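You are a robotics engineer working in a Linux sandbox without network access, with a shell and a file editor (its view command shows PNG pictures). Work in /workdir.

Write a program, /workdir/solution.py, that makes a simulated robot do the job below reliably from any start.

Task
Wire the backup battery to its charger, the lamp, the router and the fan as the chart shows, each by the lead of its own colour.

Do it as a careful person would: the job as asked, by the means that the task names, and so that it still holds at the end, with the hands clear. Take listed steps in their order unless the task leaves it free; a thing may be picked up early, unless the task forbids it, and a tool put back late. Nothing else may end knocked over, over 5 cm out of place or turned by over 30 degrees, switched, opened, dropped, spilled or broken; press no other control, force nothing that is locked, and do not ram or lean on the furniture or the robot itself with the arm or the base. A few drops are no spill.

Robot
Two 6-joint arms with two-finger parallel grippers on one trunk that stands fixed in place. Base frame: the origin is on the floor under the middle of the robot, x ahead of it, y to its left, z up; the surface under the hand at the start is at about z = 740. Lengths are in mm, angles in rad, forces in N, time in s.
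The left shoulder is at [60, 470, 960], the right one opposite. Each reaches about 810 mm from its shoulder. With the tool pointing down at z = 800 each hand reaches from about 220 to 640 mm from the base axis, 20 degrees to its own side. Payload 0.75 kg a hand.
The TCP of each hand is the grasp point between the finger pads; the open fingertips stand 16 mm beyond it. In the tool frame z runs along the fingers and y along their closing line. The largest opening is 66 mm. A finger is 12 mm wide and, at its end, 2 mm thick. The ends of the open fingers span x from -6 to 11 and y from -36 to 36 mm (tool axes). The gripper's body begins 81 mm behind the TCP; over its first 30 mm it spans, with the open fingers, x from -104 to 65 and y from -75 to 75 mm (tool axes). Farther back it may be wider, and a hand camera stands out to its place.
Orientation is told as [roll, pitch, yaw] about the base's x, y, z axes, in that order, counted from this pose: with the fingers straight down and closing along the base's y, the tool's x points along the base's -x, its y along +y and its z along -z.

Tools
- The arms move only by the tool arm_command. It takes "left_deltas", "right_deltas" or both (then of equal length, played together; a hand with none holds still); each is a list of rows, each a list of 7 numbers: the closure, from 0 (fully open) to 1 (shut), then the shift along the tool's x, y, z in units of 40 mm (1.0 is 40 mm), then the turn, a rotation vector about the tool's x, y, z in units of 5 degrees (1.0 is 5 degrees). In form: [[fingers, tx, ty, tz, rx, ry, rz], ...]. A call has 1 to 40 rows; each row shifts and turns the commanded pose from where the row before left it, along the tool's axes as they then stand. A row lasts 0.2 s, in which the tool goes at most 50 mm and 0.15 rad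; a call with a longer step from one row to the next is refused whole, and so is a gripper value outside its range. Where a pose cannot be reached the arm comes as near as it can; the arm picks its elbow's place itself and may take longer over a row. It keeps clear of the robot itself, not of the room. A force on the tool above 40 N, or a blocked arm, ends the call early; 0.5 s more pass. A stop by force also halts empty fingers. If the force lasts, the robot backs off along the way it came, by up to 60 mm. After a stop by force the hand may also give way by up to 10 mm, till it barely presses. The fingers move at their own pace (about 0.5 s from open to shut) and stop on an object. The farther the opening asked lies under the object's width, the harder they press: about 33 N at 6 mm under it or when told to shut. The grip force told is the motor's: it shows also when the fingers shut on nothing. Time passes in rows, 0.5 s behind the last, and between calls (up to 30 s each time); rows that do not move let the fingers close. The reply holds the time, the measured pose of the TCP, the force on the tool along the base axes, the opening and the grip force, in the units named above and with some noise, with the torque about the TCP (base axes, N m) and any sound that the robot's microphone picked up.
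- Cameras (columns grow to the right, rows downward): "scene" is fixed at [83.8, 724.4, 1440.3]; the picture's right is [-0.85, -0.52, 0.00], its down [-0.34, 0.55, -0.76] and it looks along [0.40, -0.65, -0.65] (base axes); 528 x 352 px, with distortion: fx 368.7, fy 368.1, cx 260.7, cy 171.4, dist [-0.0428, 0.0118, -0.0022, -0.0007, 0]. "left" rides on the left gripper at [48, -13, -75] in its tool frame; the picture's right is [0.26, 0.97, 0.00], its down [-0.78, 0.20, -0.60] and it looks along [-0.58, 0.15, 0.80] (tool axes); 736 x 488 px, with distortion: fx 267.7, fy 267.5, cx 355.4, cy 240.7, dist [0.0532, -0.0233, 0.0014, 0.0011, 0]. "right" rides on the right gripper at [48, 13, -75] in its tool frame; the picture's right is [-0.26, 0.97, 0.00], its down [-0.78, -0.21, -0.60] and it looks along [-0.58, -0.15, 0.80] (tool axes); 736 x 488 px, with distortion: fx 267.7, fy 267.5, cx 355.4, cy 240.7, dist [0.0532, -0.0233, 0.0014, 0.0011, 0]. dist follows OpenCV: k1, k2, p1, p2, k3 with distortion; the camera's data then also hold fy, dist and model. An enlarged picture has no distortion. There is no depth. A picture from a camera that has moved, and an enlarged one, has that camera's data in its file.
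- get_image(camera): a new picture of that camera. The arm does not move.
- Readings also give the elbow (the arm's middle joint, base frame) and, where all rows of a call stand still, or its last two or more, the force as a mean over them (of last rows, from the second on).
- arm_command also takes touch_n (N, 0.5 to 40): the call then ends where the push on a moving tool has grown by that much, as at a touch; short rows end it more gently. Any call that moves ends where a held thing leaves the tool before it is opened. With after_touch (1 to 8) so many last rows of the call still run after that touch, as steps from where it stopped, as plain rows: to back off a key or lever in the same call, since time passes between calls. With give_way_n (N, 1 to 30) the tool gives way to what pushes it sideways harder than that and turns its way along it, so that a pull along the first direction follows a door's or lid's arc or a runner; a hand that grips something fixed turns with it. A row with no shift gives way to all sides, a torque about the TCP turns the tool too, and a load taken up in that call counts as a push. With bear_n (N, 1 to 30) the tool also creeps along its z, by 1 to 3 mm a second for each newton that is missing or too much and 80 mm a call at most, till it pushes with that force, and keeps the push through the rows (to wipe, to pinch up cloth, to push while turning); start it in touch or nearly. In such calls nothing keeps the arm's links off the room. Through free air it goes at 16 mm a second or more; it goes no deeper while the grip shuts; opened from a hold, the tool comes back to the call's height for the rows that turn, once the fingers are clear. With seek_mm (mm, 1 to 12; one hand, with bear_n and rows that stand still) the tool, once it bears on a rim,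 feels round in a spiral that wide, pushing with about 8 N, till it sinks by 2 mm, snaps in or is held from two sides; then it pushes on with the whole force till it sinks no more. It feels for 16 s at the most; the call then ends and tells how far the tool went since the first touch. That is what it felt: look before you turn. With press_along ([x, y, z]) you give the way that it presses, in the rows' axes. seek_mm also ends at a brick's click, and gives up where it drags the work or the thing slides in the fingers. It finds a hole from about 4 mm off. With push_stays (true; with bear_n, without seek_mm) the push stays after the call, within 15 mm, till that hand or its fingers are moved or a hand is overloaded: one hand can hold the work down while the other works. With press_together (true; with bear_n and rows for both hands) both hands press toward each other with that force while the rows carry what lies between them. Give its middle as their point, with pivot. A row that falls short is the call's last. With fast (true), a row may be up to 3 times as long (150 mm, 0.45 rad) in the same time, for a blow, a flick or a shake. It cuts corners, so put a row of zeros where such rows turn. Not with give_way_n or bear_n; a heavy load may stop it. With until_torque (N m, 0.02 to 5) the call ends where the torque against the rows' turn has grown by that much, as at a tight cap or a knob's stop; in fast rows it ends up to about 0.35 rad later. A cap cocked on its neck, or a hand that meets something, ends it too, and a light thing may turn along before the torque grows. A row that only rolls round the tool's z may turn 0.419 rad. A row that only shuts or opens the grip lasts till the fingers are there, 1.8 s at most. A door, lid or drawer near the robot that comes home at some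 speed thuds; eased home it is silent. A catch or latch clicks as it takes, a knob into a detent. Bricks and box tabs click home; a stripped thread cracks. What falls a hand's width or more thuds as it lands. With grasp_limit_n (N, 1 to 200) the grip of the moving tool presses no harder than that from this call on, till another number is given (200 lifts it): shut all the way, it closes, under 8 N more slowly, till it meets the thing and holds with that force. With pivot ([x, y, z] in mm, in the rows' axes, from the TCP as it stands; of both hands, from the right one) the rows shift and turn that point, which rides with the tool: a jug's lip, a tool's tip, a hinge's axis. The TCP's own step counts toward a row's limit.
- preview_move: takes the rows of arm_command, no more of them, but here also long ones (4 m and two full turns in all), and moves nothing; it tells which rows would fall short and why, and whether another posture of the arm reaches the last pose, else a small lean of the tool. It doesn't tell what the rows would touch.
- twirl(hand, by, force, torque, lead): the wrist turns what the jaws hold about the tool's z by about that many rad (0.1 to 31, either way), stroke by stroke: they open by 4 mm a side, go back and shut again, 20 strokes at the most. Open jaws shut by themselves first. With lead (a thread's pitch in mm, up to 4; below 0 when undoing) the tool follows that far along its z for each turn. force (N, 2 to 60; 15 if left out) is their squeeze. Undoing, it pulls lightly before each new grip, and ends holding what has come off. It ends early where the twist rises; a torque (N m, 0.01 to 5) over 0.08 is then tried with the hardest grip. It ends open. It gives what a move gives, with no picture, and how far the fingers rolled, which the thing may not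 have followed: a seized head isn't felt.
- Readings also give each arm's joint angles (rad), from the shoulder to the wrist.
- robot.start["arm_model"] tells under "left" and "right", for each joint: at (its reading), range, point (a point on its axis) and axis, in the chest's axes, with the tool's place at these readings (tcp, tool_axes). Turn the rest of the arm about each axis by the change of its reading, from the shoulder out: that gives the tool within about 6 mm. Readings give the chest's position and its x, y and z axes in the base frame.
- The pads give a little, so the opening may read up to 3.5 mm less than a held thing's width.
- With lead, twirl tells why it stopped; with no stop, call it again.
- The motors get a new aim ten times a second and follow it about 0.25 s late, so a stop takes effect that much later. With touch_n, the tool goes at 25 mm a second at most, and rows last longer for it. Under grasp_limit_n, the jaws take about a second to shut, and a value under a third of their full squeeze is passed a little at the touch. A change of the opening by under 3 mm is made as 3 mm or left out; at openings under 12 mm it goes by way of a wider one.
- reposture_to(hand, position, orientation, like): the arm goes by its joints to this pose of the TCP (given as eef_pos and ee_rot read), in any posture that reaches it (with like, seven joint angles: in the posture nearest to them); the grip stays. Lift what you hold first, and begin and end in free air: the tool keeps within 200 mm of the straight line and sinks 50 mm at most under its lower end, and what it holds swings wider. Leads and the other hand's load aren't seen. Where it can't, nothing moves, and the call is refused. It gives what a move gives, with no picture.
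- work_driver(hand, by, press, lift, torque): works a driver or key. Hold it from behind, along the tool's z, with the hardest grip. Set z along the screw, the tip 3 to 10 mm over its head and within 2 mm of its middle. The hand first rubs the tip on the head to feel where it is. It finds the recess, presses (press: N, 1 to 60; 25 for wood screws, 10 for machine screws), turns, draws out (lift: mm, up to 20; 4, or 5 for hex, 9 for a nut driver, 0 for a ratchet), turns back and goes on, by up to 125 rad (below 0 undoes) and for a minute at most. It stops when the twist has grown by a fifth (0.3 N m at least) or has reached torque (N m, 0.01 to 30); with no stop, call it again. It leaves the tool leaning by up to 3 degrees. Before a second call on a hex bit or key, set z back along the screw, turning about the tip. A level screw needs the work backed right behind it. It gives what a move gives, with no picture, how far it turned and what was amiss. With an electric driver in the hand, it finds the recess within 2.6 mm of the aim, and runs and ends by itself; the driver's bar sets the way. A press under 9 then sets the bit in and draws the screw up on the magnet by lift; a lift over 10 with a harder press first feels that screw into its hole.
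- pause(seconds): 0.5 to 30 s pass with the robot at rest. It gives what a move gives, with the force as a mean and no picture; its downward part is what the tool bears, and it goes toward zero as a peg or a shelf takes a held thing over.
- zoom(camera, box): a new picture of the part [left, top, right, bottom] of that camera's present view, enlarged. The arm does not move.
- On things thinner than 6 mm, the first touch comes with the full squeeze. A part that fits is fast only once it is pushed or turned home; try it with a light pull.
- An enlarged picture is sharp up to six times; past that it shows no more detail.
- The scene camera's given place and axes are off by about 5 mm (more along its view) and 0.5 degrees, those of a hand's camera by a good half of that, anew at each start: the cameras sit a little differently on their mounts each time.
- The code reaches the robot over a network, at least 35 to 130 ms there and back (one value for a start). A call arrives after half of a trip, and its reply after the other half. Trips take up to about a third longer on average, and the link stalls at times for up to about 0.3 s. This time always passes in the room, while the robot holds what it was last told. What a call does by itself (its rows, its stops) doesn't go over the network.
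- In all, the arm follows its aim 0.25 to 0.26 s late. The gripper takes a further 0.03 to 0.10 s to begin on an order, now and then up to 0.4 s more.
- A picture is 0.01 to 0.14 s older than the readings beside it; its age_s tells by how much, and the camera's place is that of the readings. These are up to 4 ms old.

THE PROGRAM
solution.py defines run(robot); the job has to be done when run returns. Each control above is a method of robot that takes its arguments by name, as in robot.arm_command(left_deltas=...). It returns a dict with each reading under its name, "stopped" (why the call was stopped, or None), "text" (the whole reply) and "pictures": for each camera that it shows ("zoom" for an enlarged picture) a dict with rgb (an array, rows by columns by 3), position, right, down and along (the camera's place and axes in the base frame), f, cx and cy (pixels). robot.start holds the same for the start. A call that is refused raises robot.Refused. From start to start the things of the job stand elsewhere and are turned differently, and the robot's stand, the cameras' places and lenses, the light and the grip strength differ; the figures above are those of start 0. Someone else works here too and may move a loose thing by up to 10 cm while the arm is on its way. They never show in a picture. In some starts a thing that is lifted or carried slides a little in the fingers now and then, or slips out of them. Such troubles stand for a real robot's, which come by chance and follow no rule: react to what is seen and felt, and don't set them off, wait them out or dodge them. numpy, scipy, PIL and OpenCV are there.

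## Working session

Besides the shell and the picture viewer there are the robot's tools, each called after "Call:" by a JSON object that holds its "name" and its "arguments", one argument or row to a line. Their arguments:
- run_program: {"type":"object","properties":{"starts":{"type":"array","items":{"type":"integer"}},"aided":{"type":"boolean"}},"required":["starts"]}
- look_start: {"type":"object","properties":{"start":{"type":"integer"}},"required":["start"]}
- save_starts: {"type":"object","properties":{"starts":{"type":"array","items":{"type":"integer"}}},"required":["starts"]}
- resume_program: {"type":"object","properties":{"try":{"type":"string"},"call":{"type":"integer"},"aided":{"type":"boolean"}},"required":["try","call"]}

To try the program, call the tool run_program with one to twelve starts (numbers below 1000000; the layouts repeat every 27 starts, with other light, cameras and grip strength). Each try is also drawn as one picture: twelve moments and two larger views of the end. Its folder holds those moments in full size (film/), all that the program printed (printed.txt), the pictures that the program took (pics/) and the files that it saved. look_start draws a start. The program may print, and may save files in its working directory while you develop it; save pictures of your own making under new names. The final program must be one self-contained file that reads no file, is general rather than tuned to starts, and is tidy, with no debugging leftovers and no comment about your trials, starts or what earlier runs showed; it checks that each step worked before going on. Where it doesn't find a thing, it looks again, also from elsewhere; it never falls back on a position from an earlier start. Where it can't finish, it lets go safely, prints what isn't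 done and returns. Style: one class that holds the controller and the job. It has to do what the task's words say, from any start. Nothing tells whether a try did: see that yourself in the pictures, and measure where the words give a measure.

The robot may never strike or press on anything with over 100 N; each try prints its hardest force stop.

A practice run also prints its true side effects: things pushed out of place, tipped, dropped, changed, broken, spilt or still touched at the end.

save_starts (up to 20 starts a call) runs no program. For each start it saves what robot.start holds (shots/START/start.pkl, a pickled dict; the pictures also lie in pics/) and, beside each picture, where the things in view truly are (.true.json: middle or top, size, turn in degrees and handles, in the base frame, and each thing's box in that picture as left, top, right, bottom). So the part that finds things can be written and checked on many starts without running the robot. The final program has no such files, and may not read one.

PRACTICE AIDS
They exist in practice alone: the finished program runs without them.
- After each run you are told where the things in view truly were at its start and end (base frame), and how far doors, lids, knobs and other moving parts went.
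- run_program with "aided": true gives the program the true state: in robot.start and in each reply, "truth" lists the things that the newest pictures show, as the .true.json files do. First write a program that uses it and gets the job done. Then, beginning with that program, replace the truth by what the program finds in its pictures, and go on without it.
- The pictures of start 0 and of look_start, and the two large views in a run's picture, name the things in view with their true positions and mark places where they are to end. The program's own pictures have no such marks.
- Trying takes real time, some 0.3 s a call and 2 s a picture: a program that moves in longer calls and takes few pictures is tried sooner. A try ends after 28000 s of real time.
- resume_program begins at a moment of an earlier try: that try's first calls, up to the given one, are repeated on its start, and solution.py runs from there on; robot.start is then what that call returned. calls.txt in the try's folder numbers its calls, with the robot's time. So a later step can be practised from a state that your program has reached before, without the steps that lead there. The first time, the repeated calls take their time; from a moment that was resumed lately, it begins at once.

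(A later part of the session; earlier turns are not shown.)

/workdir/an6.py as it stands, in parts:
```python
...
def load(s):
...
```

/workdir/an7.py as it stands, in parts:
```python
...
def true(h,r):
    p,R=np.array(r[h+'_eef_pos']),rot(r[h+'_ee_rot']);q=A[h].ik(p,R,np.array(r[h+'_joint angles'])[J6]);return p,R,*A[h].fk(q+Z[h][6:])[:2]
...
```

```bash
cd /workdir && sed -n 260,520p src/e_job.py
```

```text
            else:
                free_bias = bias
            astray = front()[0] > overrun or touching and np.hypot(*miss[1:]) > 4
            limit = np.interp(front()[0], (1 - PIN, 3 - PIN), limits)
            if astray or home and not ran or push > limit:
                break
        outcome = NS(home=home, inside=front()[0] > 4 - PIN, firm=push > limits[1])
        self.relax(arm)
        return outcome

    def relax(self, arm):
        """Takes all push out of the joints."""
        self.send(arm, eased(arm.aim, at_rest(arm)))

    def seat(self, arm, hold, number):
        """Carries a held plug to a socket, pushes it home and lets go of it."""
        inward = heading(self.board[3])
        for aside, up in ((0, 0), (0, 0), (0, 0.9), (0, -0.9), (0.8, 0), (-0.8, 0)):
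            entry = self.plan_entry(arm, hold, number, arm.q + arm.offsets)
            log('entry', round(entry.cost, 1), round(entry.roll, 1), entry.q)
            if entry.cost == np.inf:
                return self.lay_down(arm, number)
            self.travel(arm, entry.q)
            hold = self.measure(arm, hold)
            mouth = self.sight_socket(arm, hold, number, entry.roll) + [0, aside, up]
            self.shift(arm, *carrying(hold, mouth - inward * 28, self.board[3], entry.roll), 3)
            outcome = self.press_in(arm, hold, mouth, entry.roll, BODY_PUSH, 3)
            if outcome.home:
                self.filled.add(number)
                self.home.add(number)
                return self.let_go(arm)
            log('>> miss', number, outcome, file=self.look(arm, mouth, 3) and None)
            if outcome.inside:
                self.let_go(arm)
                return self.secure(number)
            tool = self.tool(arm)
            self.shift(arm, tool.p - inward * 30, tool.R, 3, free=False)
        raise RuntimeError("the plug does not go in")

    def push_home(self, number, plug):
        """Takes a plug that sticks in a socket by its boot, straightens it and pushes on its body's rear."""
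        (mouth, inward), yaw, doubtful = self.socket(number), self.board[3], plug.gap < HOME_GAP[1]
        entry = min((self.plan_entry(arm, usual_hold(lean, *BOOT_GRIP), number, arm.q + arm.offsets, OPEN)
                     for arm in self.arms for lean in (0.2, 0.35, 0.5)), key=lambda entry: entry.cost)
        if entry.cost == np.inf:
            raise RuntimeError("the socket cannot be reached")
        arm, hold = self.use(entry.arm), entry.hold
        arm.jaws, hold.front[1] = OPEN, arm.midline
        self.travel(arm, entry.q)

        def level_front():
            """Where the plug's front would be if it were turned level about its boot."""
            return plug.front + (inward - plug.axis) * (BODY + BOOT / 2)

        for above in (30, 14, 0, 0):
            p, R = carrying(hold, level_front() - inward * 3, yaw, entry.roll)
            self.shift(arm, p + R @ plug_axes(hold.axis)[:, 2] * above, R, 4)
            plug = seated_plug(self.look(arm, mouth - inward * 30, 3), plug.colour, mouth, inward, True) or plug
            log('boot', arm.hand, entry.roll, self.tool(arm).p - p, 'gap %.1f' % plug.gap, level_front() - plug.mouth, round(plug.match, 2))
        self.close_on(arm, 0.5, PLUG_WIDTH[1])
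        tool = self.tool(arm)
        hold.front[::2] = ((level_front() - tool.p) @ tool.R)[::2]
        self.shift(arm, *carrying(hold, plug.mouth - inward * plug.gap, yaw, entry.roll), 2, free=False)
        outcome = self.press_in(arm, hold, plug.mouth, entry.roll, BOOT_PUSH, 10)
        log('>> pushed', number, outcome)
        self.let_go(arm)
        if not (outcome.home or outcome.firm and doubtful):
            raise RuntimeError("the plug does not go home")
        self.home.add(number)

    def let_go(self, arm):
        """Opens the fingers a little and draws them away, to above all cords."""
        self.relax(arm)
        self.grip(arm, OPEN)
        tool = self.tool(arm)
        self.shift(arm, tool.p - tool.R[:, 2] * 40 + UP * max(0, TABLE + 55 - tool.p[2]), tool.R)

    def lay_down(self, arm, number):
        """Lays a held plug on the table before a socket, where either hand can take it afresh."""
        mouth, inward = self.socket(number)
        places = [mouth - inward * back + [0, aside * arm.side, BODY_R - SOCKET_HEIGHT]
                  for back in (80, 130, 180) for aside in range(-120, 161, 40)]
        poses = [carrying(usual_hold(0.3), place, self.board[3]) for place in places]
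        q, cost = self.rate(arm, [(p + UP * LIFT, R) for p, R in poses])
        cost = cost + self.rate(arm, poses)[1] + np.linalg.norm(places - mouth, axis=1) / 30
        if cost.min() == np.inf:
            raise RuntimeError("the socket cannot be reached with this grip")
        bend, best = np.unravel_index(cost.argmin(), cost.shape)
        self.travel(arm, q[bend, best])
        self.shift(arm, poses[best][0] + UP * 3, poses[best][1], 6, free=False)
        self.let_go(arm)

    def haul(self, plug, number):
        """Draws a plug that is hard to take into the open by its cord."""
        arm, views = self.use(self.arms[int(plug.front[1] < 0)]), []
        for back, lean in ((60, 0.2), (150, 0.05), (210, -0.2)):
            spot = [max(self.socket(number)[0][0] - back, 300), plug.front[1], TABLE + 210]
            self.go(arm, self.elsewhere() + spot, attitude(self.board[3], lean))
            views.append(self.look(arm))
        cord, room = table_map(views, plug, self.lying_height(), *self.socket(number))
        plan = self.plan_haul(plug, number, cord, room)
        arm, (p, R) = self.use(plan.arm), plan.first
        log('haul', arm.hand, 't', self.reply['t'], plug.front, plug.axis, p, plan.last[0], plan.jaws, round(plan.cost, 1))
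        self.hauled.append(p)
        arm.jaws = plan.jaws
        self.travel(arm, plan.q)
        self.touch_down(arm, p, R)
        if plan.jaws != SHUT:
            self.close_on(arm, -1, 7)
            self.shift(arm, p + UP * 15, R, 3, free=False)
        self.shift(arm, *plan.last, 6, free=False)
        self.let_go(arm)

    # The job

    @contextmanager
    def attempt(self, subject):
        """Tells of a step that fails, and gets the hands ready for another go."""
        try:
            yield
        except self.troubles as trouble:
            print(f"{subject}: {trouble}.")
            self.setbacks += 1
            self.free_hands()

    def advance(self, plugs, empty):
        """Takes the best next step that brings one of some loose plugs to one of its empty sockets."""
        plan = self.choose(plugs, empty)
        self.tried.append(plan)
        if plan.arm:
            log('==', plan.number, plan.plug.colour, plan.arm.hand, 't', self.reply['t'], plan.plug.front, plan.plug.axis, round(plan.lean, 2), round(plan.cost, 1), plan.q)
            self.seat(plan.arm, self.pick(plan), plan.number)
        else:
            self.haul(plan.plug, plan.number)

    def make_way(self, colour):
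        """Plugs in one end of a lead early if it lies so near the battery that a crossing cord would wall it in."""
        number = min(sockets_of(colour), key=lambda k: abs(ALONG[k]))
        for plug in self.search(colour, 1, self.socket(number)[0][1] + 60 * np.sign(ALONG[number])):
            ahead, along, _ = (plug.front - self.board[:3]) @ turn(UP * self.board[3])
            if ahead > -65 and abs(along) < 130:
                return self.advance([plug], [number])

    def wire(self, colour):
        """Plugs in whichever ends of a lead are loose."""
        for _ in range(8):
            empty = [k for k in sockets_of(colour) if k not in self.filled]
            if not empty:
                return
            with self.attempt(f"The {colour} lead"):
                plugs = self.search(colour, len(empty), np.mean([self.socket(k)[0][1] for k in empty]))
                if len(plugs) < len(empty) and any(map(self.secure, empty)):
                    continue
                if not plugs:
                    self.setbacks += 1
                    return print(f"The {colour} lead: no loose plug is to be seen.")
                self.advance(plugs[:len(empty)], empty)

    def free_hands(self):
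        """Puts down whatever a hand still holds, clear of the board, and lifts the hands off the table."""
        for arm in self.arms:
            if arm.jaws == SHUT and self.opening(arm) > 1:
                tool, inward = self.tool(arm), heading(self.board[3])
                spot = tool.p - inward * max(0, 90 - (self.board[:3] - tool.p) @ inward)
                with suppress(*self.troubles):
                    self.shift(arm, spot, tool.R, 5, free=False)
                    self.shift(arm, np.append(spot[:2], self.lying_height() + 22), tool.R, 5, free=False)
            if arm.jaws == SHUT or self.tool(arm).p[2] < TABLE + 70:
                with suppress(*self.troubles):
                    self.let_go(arm)

    def plug_at(self, number):
        """The plug in a socket, if it holds one, seen from either side if in doubt."""
        mouth, inward = self.socket(number)
        arm, plugs = self.use(self.arms[int(mouth[1] < 0)]), []
        for aside in (0, 40, -40):
            if self.go(arm, mouth - inward * 75 + [0, aside, 135], attitude(self.board[3], 0.35)):
                plug = seated_plug(self.look(arm, mouth - inward * 20, 2.0), SOCKETS[number][3], mouth, inward)
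                plugs += [plug] if plug else []
                log('seen', number, plug and (round(float(plug.match), 2), round(float(plug.gap), 1)))
            if plugs and all(plug.gap < HOME_GAP[0] for plug in plugs):
                break
        return sorted(plugs, key=lambda plug: plug.gap)[len(plugs) // 2] if plugs else None

    def secure(self, number):
        """Looks at a socket and pushes its plug home if there is any doubt. Tells whether it holds one."""
        plug = self.plug_at(number)
        if plug is None or plug.gap > HOME_GAP[0]:
            self.home.discard(number)
        if plug is None:
            self.filled.discard(number)
            return False
        self.filled.add(number)
        if number not in self.home:
            self.push_home(number, plug)
        return True

    def choose(self, plugs, empty):
        """The best next step: a way to take a plug or, as a plan without an arm, a haul. Left plug, left socket."""
        def distance(plug, number):
            return np.linalg.norm(plug.front - self.socket(number)[0])

        plugs = sorted(plugs, key=lambda plug: -plug.front[1])
        numbers = empty if len(plugs) == len(empty) else [min(empty, key=lambda k: distance(plugs[0], k))]
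        plans = []
        for plug, number in zip(plugs, numbers):
            tried = [plan for plan in self.tried if plan.number == number]
            plans.append(NS(arm=None, plug=plug, number=number, cost=30 + sum(-8 if t.arm else 12 for t in tried)))
            drag = max([distance(other, number) for other in plugs if other is not plug], default=0)
            for plan in (plan for arm in self.arms for plan in self.plan_pick(arm, plug, number)):
                again = sum(2 + 2 * (t.arm is plan.arm) * (1 + (abs(t.lean - plan.lean) < 0.15))
                            for t in tried if t.arm)
                plan.cost += drag / 40 + self.hindrance(plug, number) + again + 10 * (1 - plug.match)
                plans.append(plan)
        return min(plans, key=lambda plan: plan.cost)

    def find_board(self):
        """Surveys with each arm, again and from elsewhere if it has seen too few sockets."""
        for arm in self.arms:
            self.park(arm)
        for arm, aside in product(self.arms[::-1], (0, 90, -90)):
            if sum(sighting.arm is arm for sighting in self.sightings) < 12:
                self.survey(self.use(arm), aside)
                log(len(self.sightings), self.board, np.degrees(arm.offsets), arm.mount)
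        if self.board is None:
            raise RuntimeError("the sockets are nowhere to be seen")

    def work(self):
        """Wires the leads in their order, checks every socket by sight and makes good what is amiss."""
        for _ in range(4):
            with self.attempt("The board"):
                self.find_board()
                for colour in () if self.filled else CROSSED:
                    with self.attempt(f"The {colour} lead"):
                        self.make_way(colour)
                for colour in LEADS:
                    self.wire(colour)
            for number in sorted(self.filled, reverse=True):
                with self.attempt(f"The {SOCKETS[number][0]} socket"):
                    self.secure(number)
            if len(self.home) == len(SOCKETS):
                break
        for arm in self.arms:
            with suppress(*self.troubles):
                self.park(arm)
        missing = [socket[0] for number, socket in enumerate(SOCKETS) if number not in self.home]
        print("Not plugged in: " + ", ".join(missing) + "." if missing else "All four leads are plugged in.")


def run(robot):
    Wiring(robot).work()
```

```bash
cd /workdir && cat src/b_vision.py
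```

```text
# Pictures

def project(view, points):
    """Pixels of points in space."""
    local = (points - view.p) @ view.R
    return local[..., :2] / np.maximum(local[..., 2:], 1e-3) * view.f + view.c


def sight(view, pixel):
    """The ray through a pixel."""
    return unit(view.R @ np.append((pixel - view.c) / view.f, 1.0))


def in_picture(view, pixels, margin=3):
    return ((pixels > margin) & (pixels < np.array(view.rgb.shape[1::-1]) - 1 - margin)).all(-1)


def sample(image, pixels):
    """An image's values at places between its pixels."""
    grid = pixels.reshape(-1, pixels.shape[-2], 2).astype(np.float32)
    found = cv2.remap(image, grid, None, cv2.INTER_LINEAR, borderMode=cv2.BORDER_REPLICATE)
    return found.reshape(pixels.shape[:-1] + image.shape[2:])


def slopes(image, pixels, normals, reach):
    """Offsets along the normals, and the picture's slope at each."""
    count = int(max(reach, 1.5) * 3) + 9
    offsets = np.arange(-count, count + 1) / 3
    line = pixels[:, None] + normals[:, None] * offsets[:, None]
    across = normals[:, None, ::-1] * [1, -1]
    profile = sum(sample(image, line + k * across) for k in (-1, 0, 1)) / 3
    return offsets[8:-8], gaussian_filter1d(profile, 3, axis=1, order=1)[:, 8:-8] * 3


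def peaks(offsets, slope):
    """Place and height of each row's highest peak."""
    k = slope[:, 1:-1].argmax(1) + 1
    a, b, c = (slope[np.arange(len(k)), k + j] for j in (-1, 0, 1))
    return offsets[k] + np.clip((a - c) / np.minimum(2 * (a - 2 * b + c), -1e-6), -1, 1) / 3, b


def robust_step(jacobian, offsets, weights, scale, firmness, drift):
    """Outlier-proof step of an outline's pose towards measured edges, held by a prior."""
    step = np.zeros(jacobian.shape[1])
    for _ in range(5):
        w = weights / (1 + ((offsets - jacobian @ step) / scale) ** 2)
        step = np.linalg.solve(jacobian.T @ (jacobian * w[:, None]) + firmness,
                               jacobian.T @ (w * offsets) - firmness @ drift)
    return step, offsets - jacobian @ step


def colour_masks(rgb):
    """Where the picture shows the colour of each lead, and of the table."""
    hue, sat, val = cv2.split(cv2.cvtColor(cv2.GaussianBlur(rgb, (0, 0), 0.7) / 255, cv2.COLOR_RGB2HSV))
    table = (hue > 155) & (hue < 207) & (sat > 0.2) & (val > 0.12)
    level = np.median(val[table]) if table.sum() > 50 else 0.45
    return {"red": ((hue < 14) | (hue > 340)) & (sat > 0.4) & (val > 0.15),
            "yellow": (hue > 40) & (hue < 68) & (sat > 0.42) & (val > 0.25),
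            "blue": (hue > 211) & (hue < 245) & (sat > 0.45) & (val > 0.18),
            "white": (sat < 0.2) & (val > 1.0 * level), "table": table}


def other_leads(masks, colour):
    """Where there is a lead of another colour."""
    return cv2.dilate(np.any([masks[other] for other in TINT if other != colour], axis=0).astype(np.uint8), None)


def face_colour(rgb):
    """Names the colour of the face round a socket."""
    r, g, b = rgb
    if r > 1.7 * g and r > 50:
        return "red"
    if min(r, g) > 1.5 * b and r > 70:
        return "yellow"
    if b > 1.7 * r and b > 1.4 * g and b > 60:
        return "blue"
    return "white" if min(rgb) > 90 else "black"


def fit_ring(view, centre, normal, play=0.15, reaches=(2, 1.5, 1, 0.6, 0.4, 0.4), depth=50.0):
    """Fits a socket's ring and hole. play and depth tell how far normal and distance are trusted."""
    count = 72
    start = np.r_[centre, yaw_of(normal), np.arcsin(normal[2])]
    radii = np.repeat([RING, HOLE], count)[:, None]
    ray = unit(centre - view.p)
    firmness = np.diag([4e-4, 4e-4, 4e-4, (0.5 / play) ** 2, (0.5 / play) ** 2])
    firmness[:3, :3] += np.outer(ray, ray) * (0.5 / depth) ** 2

    def outline(x, wider=0.0):
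        return project(view, x[:3] + np.tile(spokes(heading(*x[3:]), count), (2, 1)) * (radii + wider))

    x = start.copy()
    for reach in reaches:
        pixels = outline(x)
        outward = outline(x, 1.0) - pixels
        scale = np.linalg.norm(outward, axis=1).mean()
        tangent = np.concatenate([np.roll(u, 1, 0) - np.roll(u, -1, 0) for u in np.split(pixels, 2)])
        normals = unit(tangent[:, ::-1] * [1, -1])
        normals *= np.sign((normals * outward).sum(1))[:, None]
        free = in_picture(view, pixels)
        if free[:count].sum() < 6 or scale > 40:
            return None
        inner, outer = (sample(view.rgb, outline(x, d))[:count][free[:count]] for d in (-2.2, 2.2))
        step_up = outer - inner
        strong = np.linalg.norm(step_up, axis=1) >= np.median(np.linalg.norm(step_up, axis=1))
        offsets, slope = slopes(view.rgb, pixels, normals, reach * scale)
        found, height = peaks(offsets, np.r_[slope[:count] @ unit(np.median(step_up[strong], axis=0)),
                                             slope[count:].sum(2) / 3 ** 0.5])
        seen = free & (height > 2)
        jacobian = np.array([((outline(x + e * 1e-4) - pixels) * normals).sum(1) / 1e-4 for e in np.eye(5)]).T
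        step, rest = robust_step(jacobian, found, seen * np.repeat([1, 0.3], count),
                                 max(0.4, reach * scale / 4), firmness, x - start)
        x += step
    good = seen & (np.abs(rest) < max(0.6, 0.12 * scale))
    return NS(centre=x[:3], normal=heading(*x[3:]), rim=good[:count].mean(), hole=good[count:].mean(),
              size=scale * RING, face=face_colour(np.median(outer, axis=0)))


def find_rings(view):
    """All socket rings that the picture shows whole: dark spots in an even, lighter collar."""
    grey = cv2.GaussianBlur(view.rgb.min(2), (0, 0), 0.7)
    circle = spokes(heading(0), 16)
    spots = []
    for level in range(24, 170, 12):
        _, labels, stats, centres = cv2.connectedComponentsWithStats((grey < level).astype(np.uint8))
        area, box = stats[:, 4], stats[:, 2:4]
        for i in np.flatnonzero((area >= 10) & (area < 9000) & (area > 0.45 * box.prod(1))
                                & (box.max(1) < 3 * box.min(1))):
            x, y, w, h, _ = stats[i]
            spread = np.cov(np.argwhere(labels[y:y + h, x:x + w] == i)[:, ::-1].T) + np.eye(2) / 12
            shape = 2 * np.linalg.cholesky(spread)
            if abs(area[i] / (np.pi * np.linalg.det(shape)) - 1) < 0.08:
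                tones = sample(grey, centres[i] + np.multiply.outer([0.4, 1.7, 2.1], circle[:, 1:] @ shape.T))
                spots.append((np.percentile(tones[1:], 10) - tones[0].mean() - 2 * tones[1:].std(), centres[i], shape))
    rings, tried = [], []
    for score, pixel, shape in sorted(spots, key=lambda s: -s[0]):
        ray = sight(view, pixel)
        if score < 12 or ray[0] < 0.35 or ray[2] > 0.1 or any(np.linalg.norm(pixel - t) < 4 for t in tried):
            continue
        tried.append(pixel)
        model = project(view, view.p + ray * 200 + circle * HOLE)
        distance = 200 * np.sqrt(np.sqrt(np.linalg.det(2 * np.cov(model.T, bias=True))) / np.linalg.det(shape))
        fits = [fit_ring(view, view.p + ray * distance * k, heading(0)) for k in (1, 0.8, 1.2)]
        ring = max(filter(None, fits), key=lambda r: r.rim, default=None)
        if ring and ring.rim > 0.75 and ring.size > 6 and abs(ring.centre[2] - TABLE - SOCKET_HEIGHT) < 80:
            rings.append(ring)
    return rings


def name_rings(rings):
    """Pairs of socket number and ring, by the faces' colours and the rings' spacing."""
    readings = set()
    for anchor in rings:
        for k in range(len(SOCKETS)):
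            places = [ALONG[k] + np.sign(r.centre[1] - anchor.centre[1]) * np.linalg.norm(r.centre - anchor.centre)
                      for r in rings]
            nearest = [int(np.abs(place - ALONG).argmin()) for place in places]
            readings.add(tuple((j, i) for i, j in enumerate(nearest)
                               if abs(places[i] - ALONG[j]) < 14 and SOCKETS[j][2] == rings[i].face))
    best = [r for r in readings if len(r) == max(map(len, readings))]
    return [(j, rings[i]) for j, i in best[0]] if len(best) == 1 else []


def plug_outline(view, front, axis):
    """Points of the silhouettes of plugs with these front faces and axes: pixels and outward normals."""
    front, axis = front[..., None, :], axis[..., None, :]
    ahead = ((view.p - front) * axis).sum(-1, keepdims=True)
    toward = view.p - front - ahead * axis
    away = np.linalg.norm(toward, axis=-1, keepdims=True) + 1e-6
    toward = toward / away
    part, side, t = (OUTLINE[:, i:i + 1] for i in range(3))
    taper = (BOOT_R - BOOT_END_R) / BOOT
    on_body = np.arccos(np.clip(BODY_R / away, -1, 1))
    on_boot = np.arccos(np.clip((BOOT_R + taper * (ahead + BODY)) / away, -1, 1))
    parts = [part == i for i in range(5)]
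    place = np.select(parts, [-t * (BODY - BEVEL), -BODY - t * BOOT, 0, 0.3 * BEVEL - BODY, -BODY - BOOT])
    radius = np.select(parts, [BODY_R, BOOT_R - taper * t * BOOT, BODY_R, BODY_R - 0.3 * BEVEL, BOOT_END_R])
    angle = side * np.select(parts, [on_body, on_boot, np.where(ahead < 0, t * on_body, np.pi - t * (np.pi - on_body)),
                                     on_body - t * np.sign(ahead + BODY), on_boot - t * np.sign(ahead + BODY + BOOT)])
    radial = np.cos(angle) * toward + np.sin(angle) * np.cross(axis, toward)
    points = front + place * axis + radius * radial
    tangent = np.where(part >= 2, np.cross(axis, radial), axis + parts[1] * taper * radial)
    pixels = project(view, points)
    normals = unit(project(view, points + 0.01 * tangent) - pixels)[..., ::-1] * [1, -1]
    core = project(view, front - axis * np.where(parts[1] | parts[4], BODY + BOOT / 2, BODY / 2))
    return pixels, normals * np.sign(((pixels - core) * normals).sum(-1, keepdims=True))


def plug_hulls(view, front, axis):
    """Convex outlines in the picture of a plug's body, its boot and the start of its cord."""
    rim = spokes(axis, 24)
    rings = [((0, BODY_R), (BODY - BEVEL, BODY_R)), ((BODY, BOOT_R), (BODY + BOOT, BOOT_END_R)),
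             ((BODY + BOOT, CORD_R), (BODY + BOOT + 15, CORD_R + 0.5))]
    return [cv2.convexHull(np.concatenate([project(view, front - s * axis + r * rim) for s, r in ends])
                           .astype(np.float32)) for ends in rings]


def best_guesses(view, colour, fronts, axes, use, band):
    """Candidate poses in the order of how well their outlines part the plug's colour from what is round it."""
    tint = cv2.GaussianBlur(view.rgb @ np.float32(TINT[colour]), (0, 0), max(0.7, band / 3))
    pixels, normals = plug_outline(view, fronts, axes)
    pixels, normals = pixels[:, use], normals[:, use]
    contrast = sample(tint, pixels - band * normals) - sample(tint, pixels + band * normals)
    return [(fronts[i], axes[i]) for i in np.argsort(-np.tanh(contrast / 40).mean(1))]


def fit_plug(view, colour, front, axis, firmness, reaches, use=True, cover=None):
    """Fits a plug's outline. firmness holds place, yaw and rise to their starting values.

    A plug in the open comes with cover, a mask of what may lie on it; without, it is in the fingers' shade.
    """
    shaded = cover is None
    tones, tint = (np.log(view.rgb + 12) * 200, unit(np.array(TINT[colour]))) if shaded else (view.rgb, TINT[colour])
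    start = np.r_[front, yaw_of(axis), np.arcsin(axis[2])]
    x = start.copy()
    for reach in reaches:
        scale = view.f / np.linalg.norm(x[:3] - view.p)
        if not 0.3 < scale < 40:
            return None
        trials = x + np.r_[np.zeros((1, 5)), np.eye(5) * 1e-4]
        outlines, normals = plug_outline(view, trials[:, :3], heading(*trials[:, 3:].T).T)
        pixels, normals = outlines[0], normals[0]
        hulls = plug_hulls(view, x[:3], heading(*x[3:]))
        bare = np.array([all(cv2.pointPolygonTest(hull, tuple(u), False) < 0 for hull in hulls)
                         for u in pixels + 0.6 * scale * normals])
        bare &= in_picture(view, pixels) & use & (shaded or sample(cover, pixels) == 0)
        offsets, slope = slopes(tones, pixels, normals, reach * scale)
        found, height = peaks(offsets, np.maximum(-slope @ tint, 0.4 * shaded * np.linalg.norm(slope, axis=2)))
        seen = bare & (height > 2.5)
        jacobian = ((outlines[1:] - pixels) * normals).sum(2).T / 1e-4
        step, rest = robust_step(jacobian, found, seen, max(0.5, reach * scale / 4), firmness, x - start)
        x += step
    good = seen & (np.abs(rest) < max(0.8, 0.2 * scale))
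    boot = OUTLINE[:, 0] == 1
    return NS(colour=colour, front=x[:3], axis=heading(*x[3:]), boot=good[boot].sum() / max(3, bare[boot].sum()),
              match=good.sum() / max(0.8 * np.sum(use), 40, bare.sum()))


def lying_plug(view, colour, middle, yaw, cover):
    """The plug that lies near a place on the table, pointing along yaw or against it."""
    scale = view.f / np.linalg.norm(middle - view.p)
    firmness = np.diag([0.02, 0.02, 0.6, 1.0, 30.0]) ** 2
    rng = np.random.default_rng(0)
    fits = []
    for way in (yaw, yaw + np.pi):
        axes = heading(way + rng.normal(0, 0.2, 400), np.zeros(400)).T
        fronts = middle + axes * (BODY / 2 + rng.normal(0, 3, (400, 1))) + rng.normal(0, 1.5, (400, 3)) * [1, 1, 0]
        front, axis = best_guesses(view, colour, fronts, axes, OUTLINE[:, 0] < 3, 1.5 * scale)[0]
        fits.append(fit_plug(view, colour, front, axis, firmness, (2.5, 2, 1.5, 1, 0.7, 0.5), cover=cover))
    return max(filter(None, fits), key=lambda p: p.match + 0.3 * p.boot, default=None)


def held_plug(view, colour, front, near_side):
    """The plug between the fingers, in axes along its expected direction."""
    part, side, t = OUTLINE.T
    # The nearer finger hides one flank and the other finger shades most of the other.
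    use = np.where(side == near_side, (part != 0) & ((part != 2) | (t < 0.55)), (part != 0) | (t < 0.4) | (t > 0.85))
    firmness = np.diag([0.1, 0.2, 0.1, 60, 2]) ** 2
    rng = np.random.default_rng(0)
    guesses = [(front, heading(0))]
    for spread in (1, 4):
        axes = heading(np.zeros(1500), rng.normal(0, 0.06 * spread, 1500)).T
        fronts = front + (axes - heading(0)) * GRIP_PLACE + rng.normal(0, (1.5 * spread, 1.2, 2), (1500, 3))
        guesses += best_guesses(view, colour, fronts, axes, use, view.f / 120)[:4]
    fits = [fit_plug(view, colour, *guess, firmness, (1.2, 1, 0.8, 0.6, 0.4, 0.4), use) for guess in guesses]
    return max(filter(None, fits), key=lambda plug: plug.match - np.linalg.norm(plug.front - front) / 100, default=None)


def share_covered(view, plug):
    """How much of the front of a held plug lies under another lead."""
    rims = project(view, plug.front + spokes(plug.axis, 24) * BODY_R - np.outer([0, 6] * 12, plug.axis))
    front = cv2.fillConvexPoly(np.zeros(view.rgb.shape[:2], np.uint8), cv2.convexHull(np.int32(rims)), 1)
    masks = colour_masks(view.rgb)
    return max(np.sum(masks[other] * front) for other in LEADS if other != plug.colour) / max(1, front.sum())


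def top_view(view, low, high, height):
    """The picture as seen from above, one pixel a mm, on a level plane; rows run along x."""
    x, y = np.meshgrid(np.arange(low[0], high[0]), np.arange(low[1], high[1]), indexing="ij")
    pixels = project(view, np.stack([x, y, np.full(x.shape, height)], -1))
    return sample(view.rgb, pixels) * in_picture(view, pixels)[..., None].astype(np.float32)


def find_plugs(view, colour, low, high):
    """The plugs of one colour that lie on the table within a rectangle."""
    level = TABLE + BODY_R
    masks = colour_masks(top_view(view, low, high, level))
    solid = cv2.morphologyEx(masks[colour].astype(np.uint8), cv2.MORPH_CLOSE, np.ones((2, 2), np.uint8))
    spread = cv2.dilate(solid, None, iterations=2) | cv2.morphologyEx(solid, cv2.MORPH_CLOSE, None, iterations=6)
    solid |= spread & cv2.dilate(other_leads(masks, colour), None, iterations=2)
    cover = other_leads(colour_masks(view.rgb), colour)
    width = cv2.distanceTransform(solid, cv2.DIST_L2, 5)
    table = cv2.findNonZero(cv2.erode(masks["table"].astype(np.uint8), np.ones((9, 9), np.uint8)))
    if table is None:
        return []
    on_table = cv2.fillConvexPoly(np.zeros_like(solid), cv2.convexHull(table), 1)
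    count, labels = cv2.connectedComponents((width > 4.3).astype(np.uint8))
    plugs = []
    for i in range(1, count):
        cells = np.argwhere(labels == i)
        if not 12 < len(cells) < 900 or on_table[tuple(cells.T)].mean() < 0.2:
            continue
        long_way = np.linalg.eigh(np.cov(cells.T))[1][:, 1]
        plug = lying_plug(view, colour, np.append(cells.mean(0) + low, level), yaw_of(long_way), cover)
        if plug and plug.match > 0.55 and abs(plug.front[2] - level) < 25:
            plugs.append(NS(**vars(plug), crossings=crossings(view, plug, cover)))
    return plugs


def crossings(view, plug, cover):
    """The places along a plug, counted from its grip, at which another lead lies in the fingers' way."""
    places = np.arange(-120, 17)
    grid = plug.front + places[:, None, None] * plug.axis + np.arange(-16, 17)[:, None] * np.cross(UP, plug.axis)
    seen = sample(cv2.erode(cover, None), project(view, grid + UP * BODY_R))
    seen[places > -8, 11:22] = 0  # its own pin
    return places[seen.sum(1) >= 3] + GRIP_PLACE


def landing(crossed):
    """How far ahead of a plug's grip the fingers can come down between other leads; None if nowhere."""
    return next((offset for offset in (0, 5, -5, 10, 15, 20) if np.sum(np.abs(crossed - offset + 3) < 15) < 3), None)


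def table_map(views, plug, level, mouth, inward):
    """Points along a plug's cord, and a function that tells how much free table there is round a place."""
    low = np.round(plug.front[:2]) - [330, 230]
    seen = [colour_masks(top_view(view, low, low + 460, level)) for view in views]
    masks = {name: np.any([each[name] for each in seen], axis=0) for name in seen[0]}
    before_board = (np.dstack(np.indices(masks["table"].shape)) + low - mouth[:2]) @ inward[:2] < -5
    own, others = masks[plug.colour] & before_board, other_leads(masks, plug.colour) > 0
    # The way from the plug to each cell: short along its cord, longer under other leads.
    toll = np.select([own, others], [1.1, 1.6], 12).astype(np.float32)
    length = np.full(own.shape, 999, np.float32)
    length[330, 230] = 0
    for _ in range(260):
        length = np.minimum(length, cv2.erode(length, None) + toll)
    unknown = cv2.morphologyEx(np.uint8(~masks["table"] & ~own), cv2.MORPH_OPEN, np.ones((9, 9), np.uint8))
    room = cv2.distanceTransform(np.uint8(~(others | (unknown > 0) | own & (length > 280))), cv2.DIST_L2, 5)
    cells, lengths, depths = np.argwhere(own), length[own], cv2.GaussianBlur(np.float32(own), (0, 0), 2)[own]
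    cord = []
    for place in range(55, 250, 10) if own.any() else ():
        best = np.argmax(depths * (np.abs(lengths - place) < 4))
        near = (np.linalg.norm(cells - cells[best], axis=1) < 12) & (np.abs(lengths - place) < 20)
        if near.sum() > 50:
            way = -np.cov(cells[near].T, lengths[near])[2, :2]
            cord.append(NS(point=np.append(cells[best] + low, level), yaw=yaw_of(way), length=place))
    return cord, lambda points: sample(room, (points[..., None, :2] - low)[..., ::-1])[..., 0]


def seated_plug(view, colour, mouth, inward, shaded=False):
    """The plug that sticks in a socket, if there is one, with the socket's mouth and the gap between them."""
    ring = fit_ring(view, mouth, inward, 0.01, (3, 2, 1.5, 1, 0.6, 0.4, 0.4), 0.5)
    if ring and ring.rim > 0.4 and np.linalg.norm(ring.centre - mouth) < 4:
        mouth = ring.centre
    use, cover = OUTLINE[:, 0] != 2, None if shaded else np.zeros(view.rgb.shape[:2], np.uint8)

    def best_fit(guesses, firmness, reaches):
        firmness = np.diag(firmness) ** 2
        firmness[:3, :3] -= 0.99 * firmness[0, 0] * np.outer(inward, inward)
        fits = [fit_plug(view, colour, *guess, firmness, reaches, use, cover) for guess in guesses]
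        plug = max((plug for plug in fits if plug and plug.match > 0.55), key=lambda plug: plug.match, default=None)
        return plug and NS(**vars(plug), mouth=mouth, gap=(mouth - plug.front) @ plug.axis)

    straight = best_fit([(mouth - inward * gap, inward) for gap in (0, 4, 8)], [1.0, 1, 5, 15, 60],
                        (3, 2, 1.5, 1, 0.7, 0.5))
    if straight and straight.gap < HOME_GAP[1] and straight.match > 0.85:
        return straight
    # A plug that is only part way in hangs askew from its pin.
    rng = np.random.default_rng(0)
    axes = heading(yaw_of(inward) + rng.normal(0, 0.15, 1500), rng.uniform(0, 0.6, 1500)).T
    fronts = mouth - axes * rng.uniform(0, PIN, (1500, 1))
    guesses = best_guesses(view, colour, fronts, axes, use, view.f / 120)[:8]
    askew = best_fit(guesses, [3.0, 3, 5, 10, 10], (1.5, 1, 0.7, 0.5, 0.5))
    return max(filter(None, (straight, askew)), key=lambda plug: plug.match + 0.03 * (plug is askew), default=None)
```

```bash
cd /workdir && cat pk.py ed.py src/dev.py src/t5.py ds.py pl.py; ls; nproc
```

```text
# re-plan logged picks with the present planner
from hv import *
import re
from multiprocessing import Pool
def one(f):
    s=int(re.search(r'start(\d+)',f)[1]);L=open(f).read().split('\n');out=[]
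    W=Wiring(NS(start=pickle.load(open('shots/%d/start.pkl'%(s%27),'rb')),Refused=KeyError))
    S=pickle.load(open(f[:-7]+'views.pkl','rb'))[-1].sockets;W.board=np.r_[(S[3][0]+S[4][0])/2,yaw_of(S[0][1])];seq=[]
    for l in L:
        m=re.match(r'== (\d) (\w+) (\w).*?\[(.*?)\] \[(.*?)\] (\S+) (\S+)',l)
        if m:
            k=int(m[1]);W.filled=set(seq)-{k};seq.append(k);plug=NS(front=np.array(m[4].split(),float),axis=unit(np.array(m[5].split(),float)));t=time.time()
            b=min([p for a in W.arms for p in W.plan_pick(a,plug,k)],key=lambda p:p.cost,default=None)
            out.append((f[6:-8],k,(plug.front-W.board[:3])@turn(UP*W.board[3]),round(np.degrees(yaw_of(plug.axis)-W.board[3])),m[3],float(m[6]),float(m[7]),b and b.arm.hand[0],b and round(b.lean,2),round(b.cost,1) if b else np.inf,round(time.time()-t,1)))
    return out
O=sum(Pool(3).map(one,[f[:-9]+'log.txt' for f in sorted(glob.glob('runs/%s_*/views.pkl'%sys.argv[1]))]),[])
print(len(O),np.percentile([o[-2] for o in O],[50,90,97]),np.percentile([o[-1] for o in O],[50,100]))
for o in O:
    if o[-2]>5: print(*o)
def sub(f,pairs):
    f='src/'+f+'.py';s=open(f).read()
    for a,b in pairs:
        assert s.count(a)==1,(f,a,s.count(a))
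        s=s.replace(a,b)
    open(f,'w').write(s)
def method(f,name,text):
    """replace a def (function or method) by text"""
    import re
    f='src/'+f+'.py';s=open(f).read()
    m=re.search(r'^( *)def %s\(.*\n(?:(?:\1 +.*)?\n)*'%name,s,re.M);old=m[0].rstrip('\n')
    open(f,'w').write(s.replace(old,text.strip('\n')))


# ---- dev recorder
import pickle, time, sys, os
np.set_printoptions(precision=2, suppress=True, linewidth=220)
VIEWS=[]
_look=Wiring.look
def look(self,arm,*a,**k):
    v=_look(self,arm,*a,**k);v.marks=[];v.who=sys._getframe(1).f_code.co_name;v.hand=arm.hand;v.t=self.reply['t'];v.tool=self.tool(arm);v.done=set(self.filled);v.sockets=None if self.board is None else [self.socket(k) for k in range(8)];VIEWS.append(v)
    if len(VIEWS)>4: VIEWS[-5].rgb=VIEWS[-5].rgb.astype(np.uint8)
    return v
Wiring.look=look
_fp=fit_plug
def fit_plug(view,*a,**k):
    r=_fp(view,*a,**k)
    if r and hasattr(view,'marks'): view.marks.append((plug_outline(view,r.front,r.axis)[0],r.match));view.fp=(a,k)
    return r
_fr=fit_ring
def fit_ring(view,*a,**k):
    r=_fr(view,*a,**k)
    if r and hasattr(view,'marks') and (r.rim>.7 or view.who!='survey'): view.marks.append((project(view,r.centre+np.r_[spokes(r.normal,36)*RING,spokes(r.normal,12)*HOLE]),r.rim));view.fr=(a,k)
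    return r
fit_ring=fit_ring
_note=Wiring.note
def note(self,reply):
    _note(self,reply)
    for l in reply['text'].split('\n'):
        if not l.startswith(('t:','left_','right_','chest','left joints','right joints','stops so')): print('   >> t=%.0f'%reply['t'],l[:200])
Wiring.note=note
CALLS=[]
_send=Wiring.send
def send(self,arm,aims,*a,**k):
    q0,a0=arm.q,arm.aim;r=_send(self,arm,aims,*a,**k);f=sys._getframe(1);who=[]
    while f and len(who)<4: who.append(f.f_code.co_name);f=f.f_back
    h=arm.hand;R=self.reply
    CALLS.append(dict(hand=h,t=R['t'],who=who,q0=q0,a0=a0,q=arm.q,aim=aims[-1],ran=r,F=np.array(R[h+'_wrist_force']),T=np.array(R[h+'_wrist_torque']),J=forward(arm,arm.q).J,p=self.tool(arm).p,lag=arm.lag.copy(),snap='heard: snap' in R['text'],open=R[h+'_opening']))
    return r
Wiring.send=send
def dump():
    os.makedirs('ov',exist_ok=True)
    for i,v in enumerate(VIEWS):
        im=v.rgb.clip(0,255).astype(np.uint8);v.rgb=cv2.imencode('.jpg',im,[cv2.IMWRITE_JPEG_QUALITY,97,cv2.IMWRITE_JPEG_SAMPLING_FACTOR,cv2.IMWRITE_JPEG_SAMPLING_FACTOR_444])[1]
        for P,m in v.marks:
            if m>.55 or v.f>400:
                for u in P: cv2.circle(im,tuple(int(x) for x in np.clip(u,-1e4,1e4).round()),1 if v.f>400 else 0,(0,255,0) if m>.7 else (255,0,255),-1)
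        cv2.imwrite('ov/%03d_%s_%s_%d.jpg'%(i,v.who,v.hand[0],v.t),im[::-1,::-1,::-1],[cv2.IMWRITE_JPEG_QUALITY,92])
    pickle.dump(VIEWS,open('views.pkl','wb'));pickle.dump(CALLS,open('calls.pkl','wb'))
def log(*a,**k):
    print(*[y for x in a for y in (x if isinstance(x,tuple) else [x])],**k)
_hp=held_plug
def held_plug(view,*a):
    r=_hp(view,*a);view.hp=a;view.marks=[(plug_outline(view,r.front,r.axis)[0],r.match)] if r else [];return r
_run=run
def run(robot):
    import io,contextlib
    f=io.StringIO()
    try:
        with contextlib.redirect_stdout(f): _run(robot)
    finally:
        open('log.txt','w').write(f.getvalue());dump()
        print('\n'.join(l[:70] for l in f.getvalue().split('\n') if l.startswith(('The','DONE','Not','All')) or ('>>' in l and 'snap' not in l)))


# ---- experiment: stop the first presses early
_pi=Wiring.press_in
def press_in(self,arm,hold,mouth,roll,limits,overrun):
    return _pi(self,arm,hold,mouth,roll,limits,overrun if overrun>3 else -5.5)
Wiring.press_in=press_in
def work(self):
    self.find_board()
    for c in ("red","yellow"): self.wire(c)
    for _ in range(2):
        for k in self.filled-self.home:
            with self.attempt('The socket'): self.secure(k)
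    print('DONE',self.home)
    for arm in self.arms: self.park(arm)
Wiring.work=work
import pickle,glob,sys
exec(''.join(open(f'src/{n}.py').read() for n in('a_head','b_vision','c_body')))
from mont import mont
np.set_printoptions(precision=2,suppress=True,linewidth=220)
def views(pat,who):
    out=[]
    for f in sorted(glob.glob(f'runs/{pat}/views.pkl')):
        for i,v in enumerate(pickle.load(open(f,'rb'))):
            if v.who in who:
                v.rgb=cv2.imdecode(v.rgb,1).astype(np.float32);v.name=f.split('/')[1].replace('start','').lstrip('0')+':%d'%i;out.append(v)
    return out
import re,sys,glob,numpy as np
# compact log: pl.py run start [regex-from] [n]
f=glob.glob('runs/%03d_start%s/log.txt'%(int(sys.argv[1]),sys.argv[2]))[0];out=[];L=[]
for l in open(f):
    m=re.match(r'\s+\[\s*(\S+)\s+(\S+)\s+([^\]\s]+)\s*\] push (\S+) \[.*?\] \[(.*)\]',l)
    if m:
        if float(m[1])>-11.5: out.append('%.1f(%.1f,%.1f)%.0f/%.0f'%(float(m[1]),float(m[2]),float(m[3]),float(m[4]),np.linalg.norm([float(x) for x in m[5].split()])))
    elif 'heard: snap' in l: out.append('SNAP')
    elif l.startswith('    ['): pass
    else:
        if out: L.append('   '+(' '.join(out) if 'SNAP' not in out or len(sys.argv)>5 else 'SNAP '+out[-1]));out=[]
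        L.append(re.sub(r'\s+',' ',l.strip())[:200])
i=[k for k,l in enumerate(L) if re.search(sys.argv[3],l)][0] if len(sys.argv)>3 else 0
print('\n'.join(L[i:i+(int(sys.argv[4]) if len(sys.argv)>4 else 999)]))
__pycache__
an1.py
an10.py
an11.py
an12.py
an2.py
an3.py
an4.py
an5.py
an6.py
an7.py
an8.py
an9.py
bak
build.sh
cs.py
cv_.py
d.py
dev.py
drag.py
ds.py
ed.py
geo.py
gs.py
hv.py
kin.py
lab.py
lab2.py
mo.py
mont.py
ov.py
pa.py
pics
pk.py
pl.py
ps.py
pz.py
r1.py
ring0.py
runs
sh.py
shots
solution.py
src
start0
sv.py
sv2.py
tmp
tp.py
tv.py
v0.py
v1.py
v2.py
v3.py
v4.py
v5.py
v6.py
2
```

```bash
cd /workdir && cat hv.py; cat tmp/cases; diff <(cat bak/src_028/a_head.py bak/src_028/d_class.py) <(cat src/a_head.py src/d_class.py); python -c "
import json
d=json.load(open('shots/26/pics/000_scene.true.json')) if True else 0
print(json.dumps(d)[:3000])
"; ls shots/26 shots/26/pics
```

```text
from ds import *
import time
exec(open('src/d_class.py').read()+open('src/e_job.py').read())
log=print
ims=[]
def setup(r,s,ii,c,n):
    V=[v for v in views('%03d_start%d'%(r,s),['search','haul']) if int(v.name.split(':')[1]) in ii];v=V[0]
    st=pickle.load(open('shots/%d/start.pkl'%(s%27),'rb'))
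    W=Wiring(NS(start=st,Refused=KeyError))
    W.board=np.r_[(v.sockets[3][0]+v.sockets[4][0])/2,yaw_of(v.sockets[0][1])];W.filled=v.done
    P=[p for v in V for p in W.loose_plugs(v,c,(160,v.tool.p[1]-280),(660,v.tool.p[1]+280)) if p.match>.7];plug=min(P,key=lambda p:np.linalg.norm(p.front-W.socket(n)[0]))
    return V,W,plug
if __name__=='__main__':
  for r,s,ii,c,n in eval(sys.argv[1]):
    V,W,plug=setup(r,s,ii,c,n)
    print(r,s,'plug',(plug.front-W.board[:3])@turn(UP*W.board[3]),round(np.degrees(yaw_of(plug.axis)-W.board[3])),'pick',[round(min([p.cost for p in W.plan_pick(a,plug,n)],default=np.inf),1) for a in W.arms])
    t=time.time();cord,room=table_map(V,plug,W.lying_height(),*W.socket(n))
    if len(sys.argv)>2:
        for i,q in enumerate(cord): print('  ',q.length,q.point,round(np.degrees(q.yaw)),room(q.point[None]),W.plan_drag(plug,n,cord[i:],room))
    low=plug.front[:2]-[330,230]
    im=np.max([top_view(v,low,low+459.5,W.lying_height()) for v in V],0)
    g=np.stack(np.meshgrid(np.arange(460),np.arange(460),indexing='ij'),-1)+low
    im=(im*(0.7+np.minimum([room(x) for x in g],30)[...,None]/50)).clip(0,255).astype(np.uint8)
    I=lambda x:tuple(int(a) for a in (x[:2]-low)[::-1])
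    for q in cord: cv2.line(im,I(q.point),I(q.point+5*heading(q.yaw)),(0,255,0),1)
    for k in W.filled: m,i=W.socket(k);cv2.line(im,I(m),I(m-i*80),(0,0,0),1)
    try:
        d=W.plan_haul(plug,n,cord,room);print(s,d.arm.hand,d.jaws,round(d.cost,1),d.first[0],d.last[0],time.time()-t)
        for (a,A),col in ((d.first,(255,0,255)),(d.last,(255,128,0))):
            h=d.jaws/2
            for sg in(1,-1): cv2.line(im,I(a+A@[-6,h*sg,16]),I(a+A@[11,h*sg,16]),col,2)
    except RuntimeError as e: print(s,e)
    ims.append(im[::-1,::-1])
  mont([cv2.resize(i,(380,380),interpolation=cv2.INTER_AREA) for i in ims],4,'tmp/a.png',['']*len(ims))
[(28,75,(55,56,57),"blue",5),(28,48,(60,61,62),"blue",5),(26,14,(53,54,55),"blue",7),(28,41,(53,54,55),"blue",7),(28,74,(57,58,59),"blue",5),(28,47,(55,56,57),"blue",5),(28,50,(71,72,73,74),"blue",5),(26,30,(53,54,55,56),"blue",5),(27,34,(33,34,35,36),"yellow",3),(27,40,(21,22,23,24),"red",2),(27,45,(59,60,61,62),"blue",5),(24,14,(53,54,55),"blue",7)]
42a43
> CROSSED = ("yellow", "blue")  # the leads whose way to the battery an earlier lead crosses
47c48
< OBSTACLES = np.array([[(0, -400, -42), (120, 400, 45)], [(-10, -420, -42), (130, 420, -8)],
---
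> OBSTACLES = np.array([[(0, -400, -42), (120, 400, 45)], [(-5, -420, -45), (130, 420, -28)],
52,56c53,56
< # Corners of the hand's parts in the tool frame: the fingers, their bulges, rail, housing and camera.
< HAND_PARTS = [[(-10, -18, -20), (16, 18, -10)], [(-22, -32, -81), (28, 32, -35)], [(-45, -75, -111), (30, 75, -81)],
<               [(-104, -24, -160), (40, 24, -92)], [(35, -35, -95), (68, 35, -60)]]
< HAND = np.concatenate([np.stack(np.meshgrid(*[np.linspace(a, b, int((b - a) / 16) + 2) for a, b in zip(*part)]), -1)
<                        .reshape(-1, 3) for part in HAND_PARTS])
---
> HANGING = np.array([(-75, -6, -45), (0, 6, 6)], float)  # a plug in a socket, its cord's stiff start, and all below
> # Corners of the hand's parts in the tool frame: a shut finger's tip, shank and bulge; rail, housing and camera.
> FINGER_PARTS = [[(-6, 0, 4), (11, 3, 16)], [(-10, 0, -20), (16, 12, -10)], [(-22, 0, -81), (28, 26, -35)]]
> PALM_PARTS = [[(-45, -75, -111), (30, 75, -81)], [(-104, -24, -160), (40, 24, -92)], [(35, -35, -95), (68, 35, -60)]]
61d60
< PLUG_BOX = np.array([(-BODY - BOOT, -BODY_R, -BODY_R), (0, BODY_R, BODY_R)])
70c69
< HOME_GAP = (1.9, 3.5)  # the gap that a picture shows between a socket and a plug that is home: usually, and at most
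---
> HOME_GAP = (2.1, 3.5)  # the gap that a picture shows between a socket and a plug that is home: usually, and at most
72,73c71,72
< BODY_PUSH, BOOT_PUSH = (12.0, 32.0), (44.0, 44.0)  # the hardest push before the pin is in the hole, and after
< OPEN, NARROW = 0.55, 0.64  # the fingers' closure on the way to a plug, and to a cord
---
> BODY_PUSH, BOOT_PUSH = (12.0, 32.0), (16.0, 44.0)  # the hardest push before the pin is in the hole, and after
> WIDEST, OPEN, NARROW, SHUT = 66.0, 30.0, 24.0, 0.0  # openings: OPEN on the way to a plug, NARROW to a cord
118a118,123
> def filling(boxes):
>     """Points that fill some boxes."""
>     return np.concatenate([list(product(*[np.linspace(a, b, int((b - a) / 16) + 2) for a, b in zip(*box)]))
>                            for box in boxes])
> 
> 
141c146,147
<         self.tried = []
---
>         self.tried = []  # the plans carried out so far
>         self.hauled = []  # the places at which cords were taken
159c165
<         rows = []
---
>         closure, rows = 1 - arm.jaws / WIDEST, []
163c169
<             rows += [np.r_[arm.closure, (next_p - p) @ R @ turn(spin * i / count) / count / 40,
---
>             rows += [np.r_[closure, (next_p - p) @ R @ turn(spin * i / count) / count / 40,
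165c171
<         rows += [[arm.closure] + [0.0] * 6] * rest
---
>         rows += [[closure] + [0.0] * 6] * rest
198,199c204,205
<     def grip(self, arm, closure):
<         arm.closure = closure
---
>     def grip(self, arm, jaws):
>         arm.jaws = jaws
202,210c208,224
<     def clearance(self, p, R):
<         """For many poses: the hand's distance from the stand, the table, the board's things and their plugs."""
<         points = p[:, None] + HAND @ R.swapaxes(1, 2)
<         room = np.minimum(distance_to(STAND, points), points[..., 2].min(1) - TABLE - BODY_R)
<         if self.board is None:
<             return room
<         points = (points - self.board[:3]) @ turn(UP * self.board[3])
<         plugs = [PLUG_BOX + [0, ALONG[k], 0] for k in self.filled]
<         return np.min([room] + [distance_to(box, points) for box in [*OBSTACLES, *plugs]], axis=0)
---
>     def clearance(self, p, R, jaws):
>         """For many poses: the hand's distance from the stand, the table, the board's things and their plugs.
> 
>         The fingertips may come four times as near as the rest, and down to the table.
>         """
>         def placed_parts(finger_parts, other_parts):
>             finger = filling(finger_parts) + [0, jaws / 2, 0]
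>             return p[:, None] + np.vstack([finger, finger * [1, -1, 1], *other_parts]) @ R.swapaxes(1, 2)
> 
>         def from_board(points):
>             points = (points - self.board[:3]) @ turn(UP * self.board[3])
>             boxes = [*OBSTACLES, *(HANGING + [0, ALONG[k], 0] for k in self.filled)]
>             return np.min([distance_to(box, points) for box in boxes], axis=0)
> 
>         tips, hand = placed_parts(FINGER_PARTS[:1], []), placed_parts(FINGER_PARTS[1:], [filling(PALM_PARTS)])
>         room = np.minimum(distance_to(STAND, hand), hand[..., 2].min(1) - TABLE - BODY_R)
>         return room if self.board is None else np.min([room, from_board(hand), 4 * from_board(tips)], axis=0)
219c233,234
<             routes.append((min(self.clearance(tools.p, tools.R).min(), 20) - (back + up) / 50, path))
---
>             room = self.clearance(tools.p, tools.R, max(arm.jaws, 2 * BODY_R))
>             routes.append((min(room.min(), 20) + np.minimum(room, 20).mean() - (back + up) / 50, path))
{"time_s": 0.0, "things": [{"name": "red lead", "centre": [308.0, 280.0, 742.0], "corners": [[452.0, 389.0, 746.0], [340.0, 413.0, 742.0], [240.0, 158.0, 742.0], [336.0, 102.0, 746.0]], "top_z": 746.0, "box": [214, 203, 314, 321]}, {"name": "red plug", "centre": [473.0, 380.0, 746.0], "size": [13.0, 13.0, 50.0], "yaw": -112.0, "tilt": 90, "foot_top_z": [740.0, 753.0], "box": [198, 288, 215, 301]}, {"name": "red plug", "centre": [357.0, 93.0, 746.0], "size": [13.0, 13.0, 50.0], "yaw": -112.0, "tilt": 90, "foot_top_z": [740.0, 753.0], "box": [266, 194, 282, 204]}, {"name": "yellow lead", "centre": [384.0, 209.0, 743.0], "corners": [[457.0, 124.0, 746.0], [429.0, 312.0, 746.0], [366.0, 293.0, 742.0], [387.0, 125.0, 742.0]], "top_z": 746.0, "box": [231, 202, 268, 272]}, {"name":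 "yellow plug", "centre": [452.0, 315.0, 746.0], "size": [13.0, 13.0, 50.0], "yaw": -81.0, "tilt": 90, "foot_top_z": [740.0, 753.0], "box": [211, 267, 231, 272]}, {"name": "yellow plug", "centre": [480.0, 127.0, 746.0], "size": [13.0, 13.0, 50.0], "yaw": -81.0, "tilt": 90, "foot_top_z": [740.0, 753.0], "box": [219, 200, 237, 205]}, {"name": "white lead", "centre": [338.0, -290.0, 743.0], "corners": [[431.0, -353.0, 746.0], [354.0, -179.0, 746.0], [297.0, -223.0, 742.0], [363.0, -368.0, 742.0]], "top_z": 746.0}, {"name": "white plug", "centre": [451.0, -344.0, 746.0], "size": [13.0, 13.0, 50.0], "yaw": -66.0, "tilt": 90, "foot_top_z": [740.0, 753.0], "box": [262, 82, 275, 87]}, {"name": "white plug", "centre": [375.0, -170.0, 746.0], "size": [13.0, 13.0, 50.0], "yaw": -66.0, "tilt": 90, "foot_top_z": [740.0, 753.0]}, {"name": "blue lead", "centre": [319.0, -273.0, 742.0], "corners": [[401.0, -434.0, 746.0], [421.0, -124.0, 746.0], [308.0, -131.0, 742.0], [292.0, -410.0, 742.0]], "top_z": 746.0, "box": [266, 68, 320, 136]}, {"name": "blue plug", "centre": [424.0, -435.0, 746.0], "size": [13.0, 13.0, 50.0], "yaw": -94.0, "tilt": 90, "foot_top_z": [740.0, 753.0], "box": [273, 65, 287, 70]}, {"name": "blue plug", "centre": [444.0, -126.0, 746.0], "size": [13.0, 13.0, 50.0], "yaw": -94.0, "tilt": 90, "foot_top_z": [740.0, 753.0], "box": [255, 131, 266, 136]}]}
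shots/26:
pics
start.pkl

shots/26/pics:
000_left.json
000_left.png
000_left.true.json
000_right.json
000_right.png
000_right.true.json
000_scene.json
000_scene.png
000_scene.true.json
```

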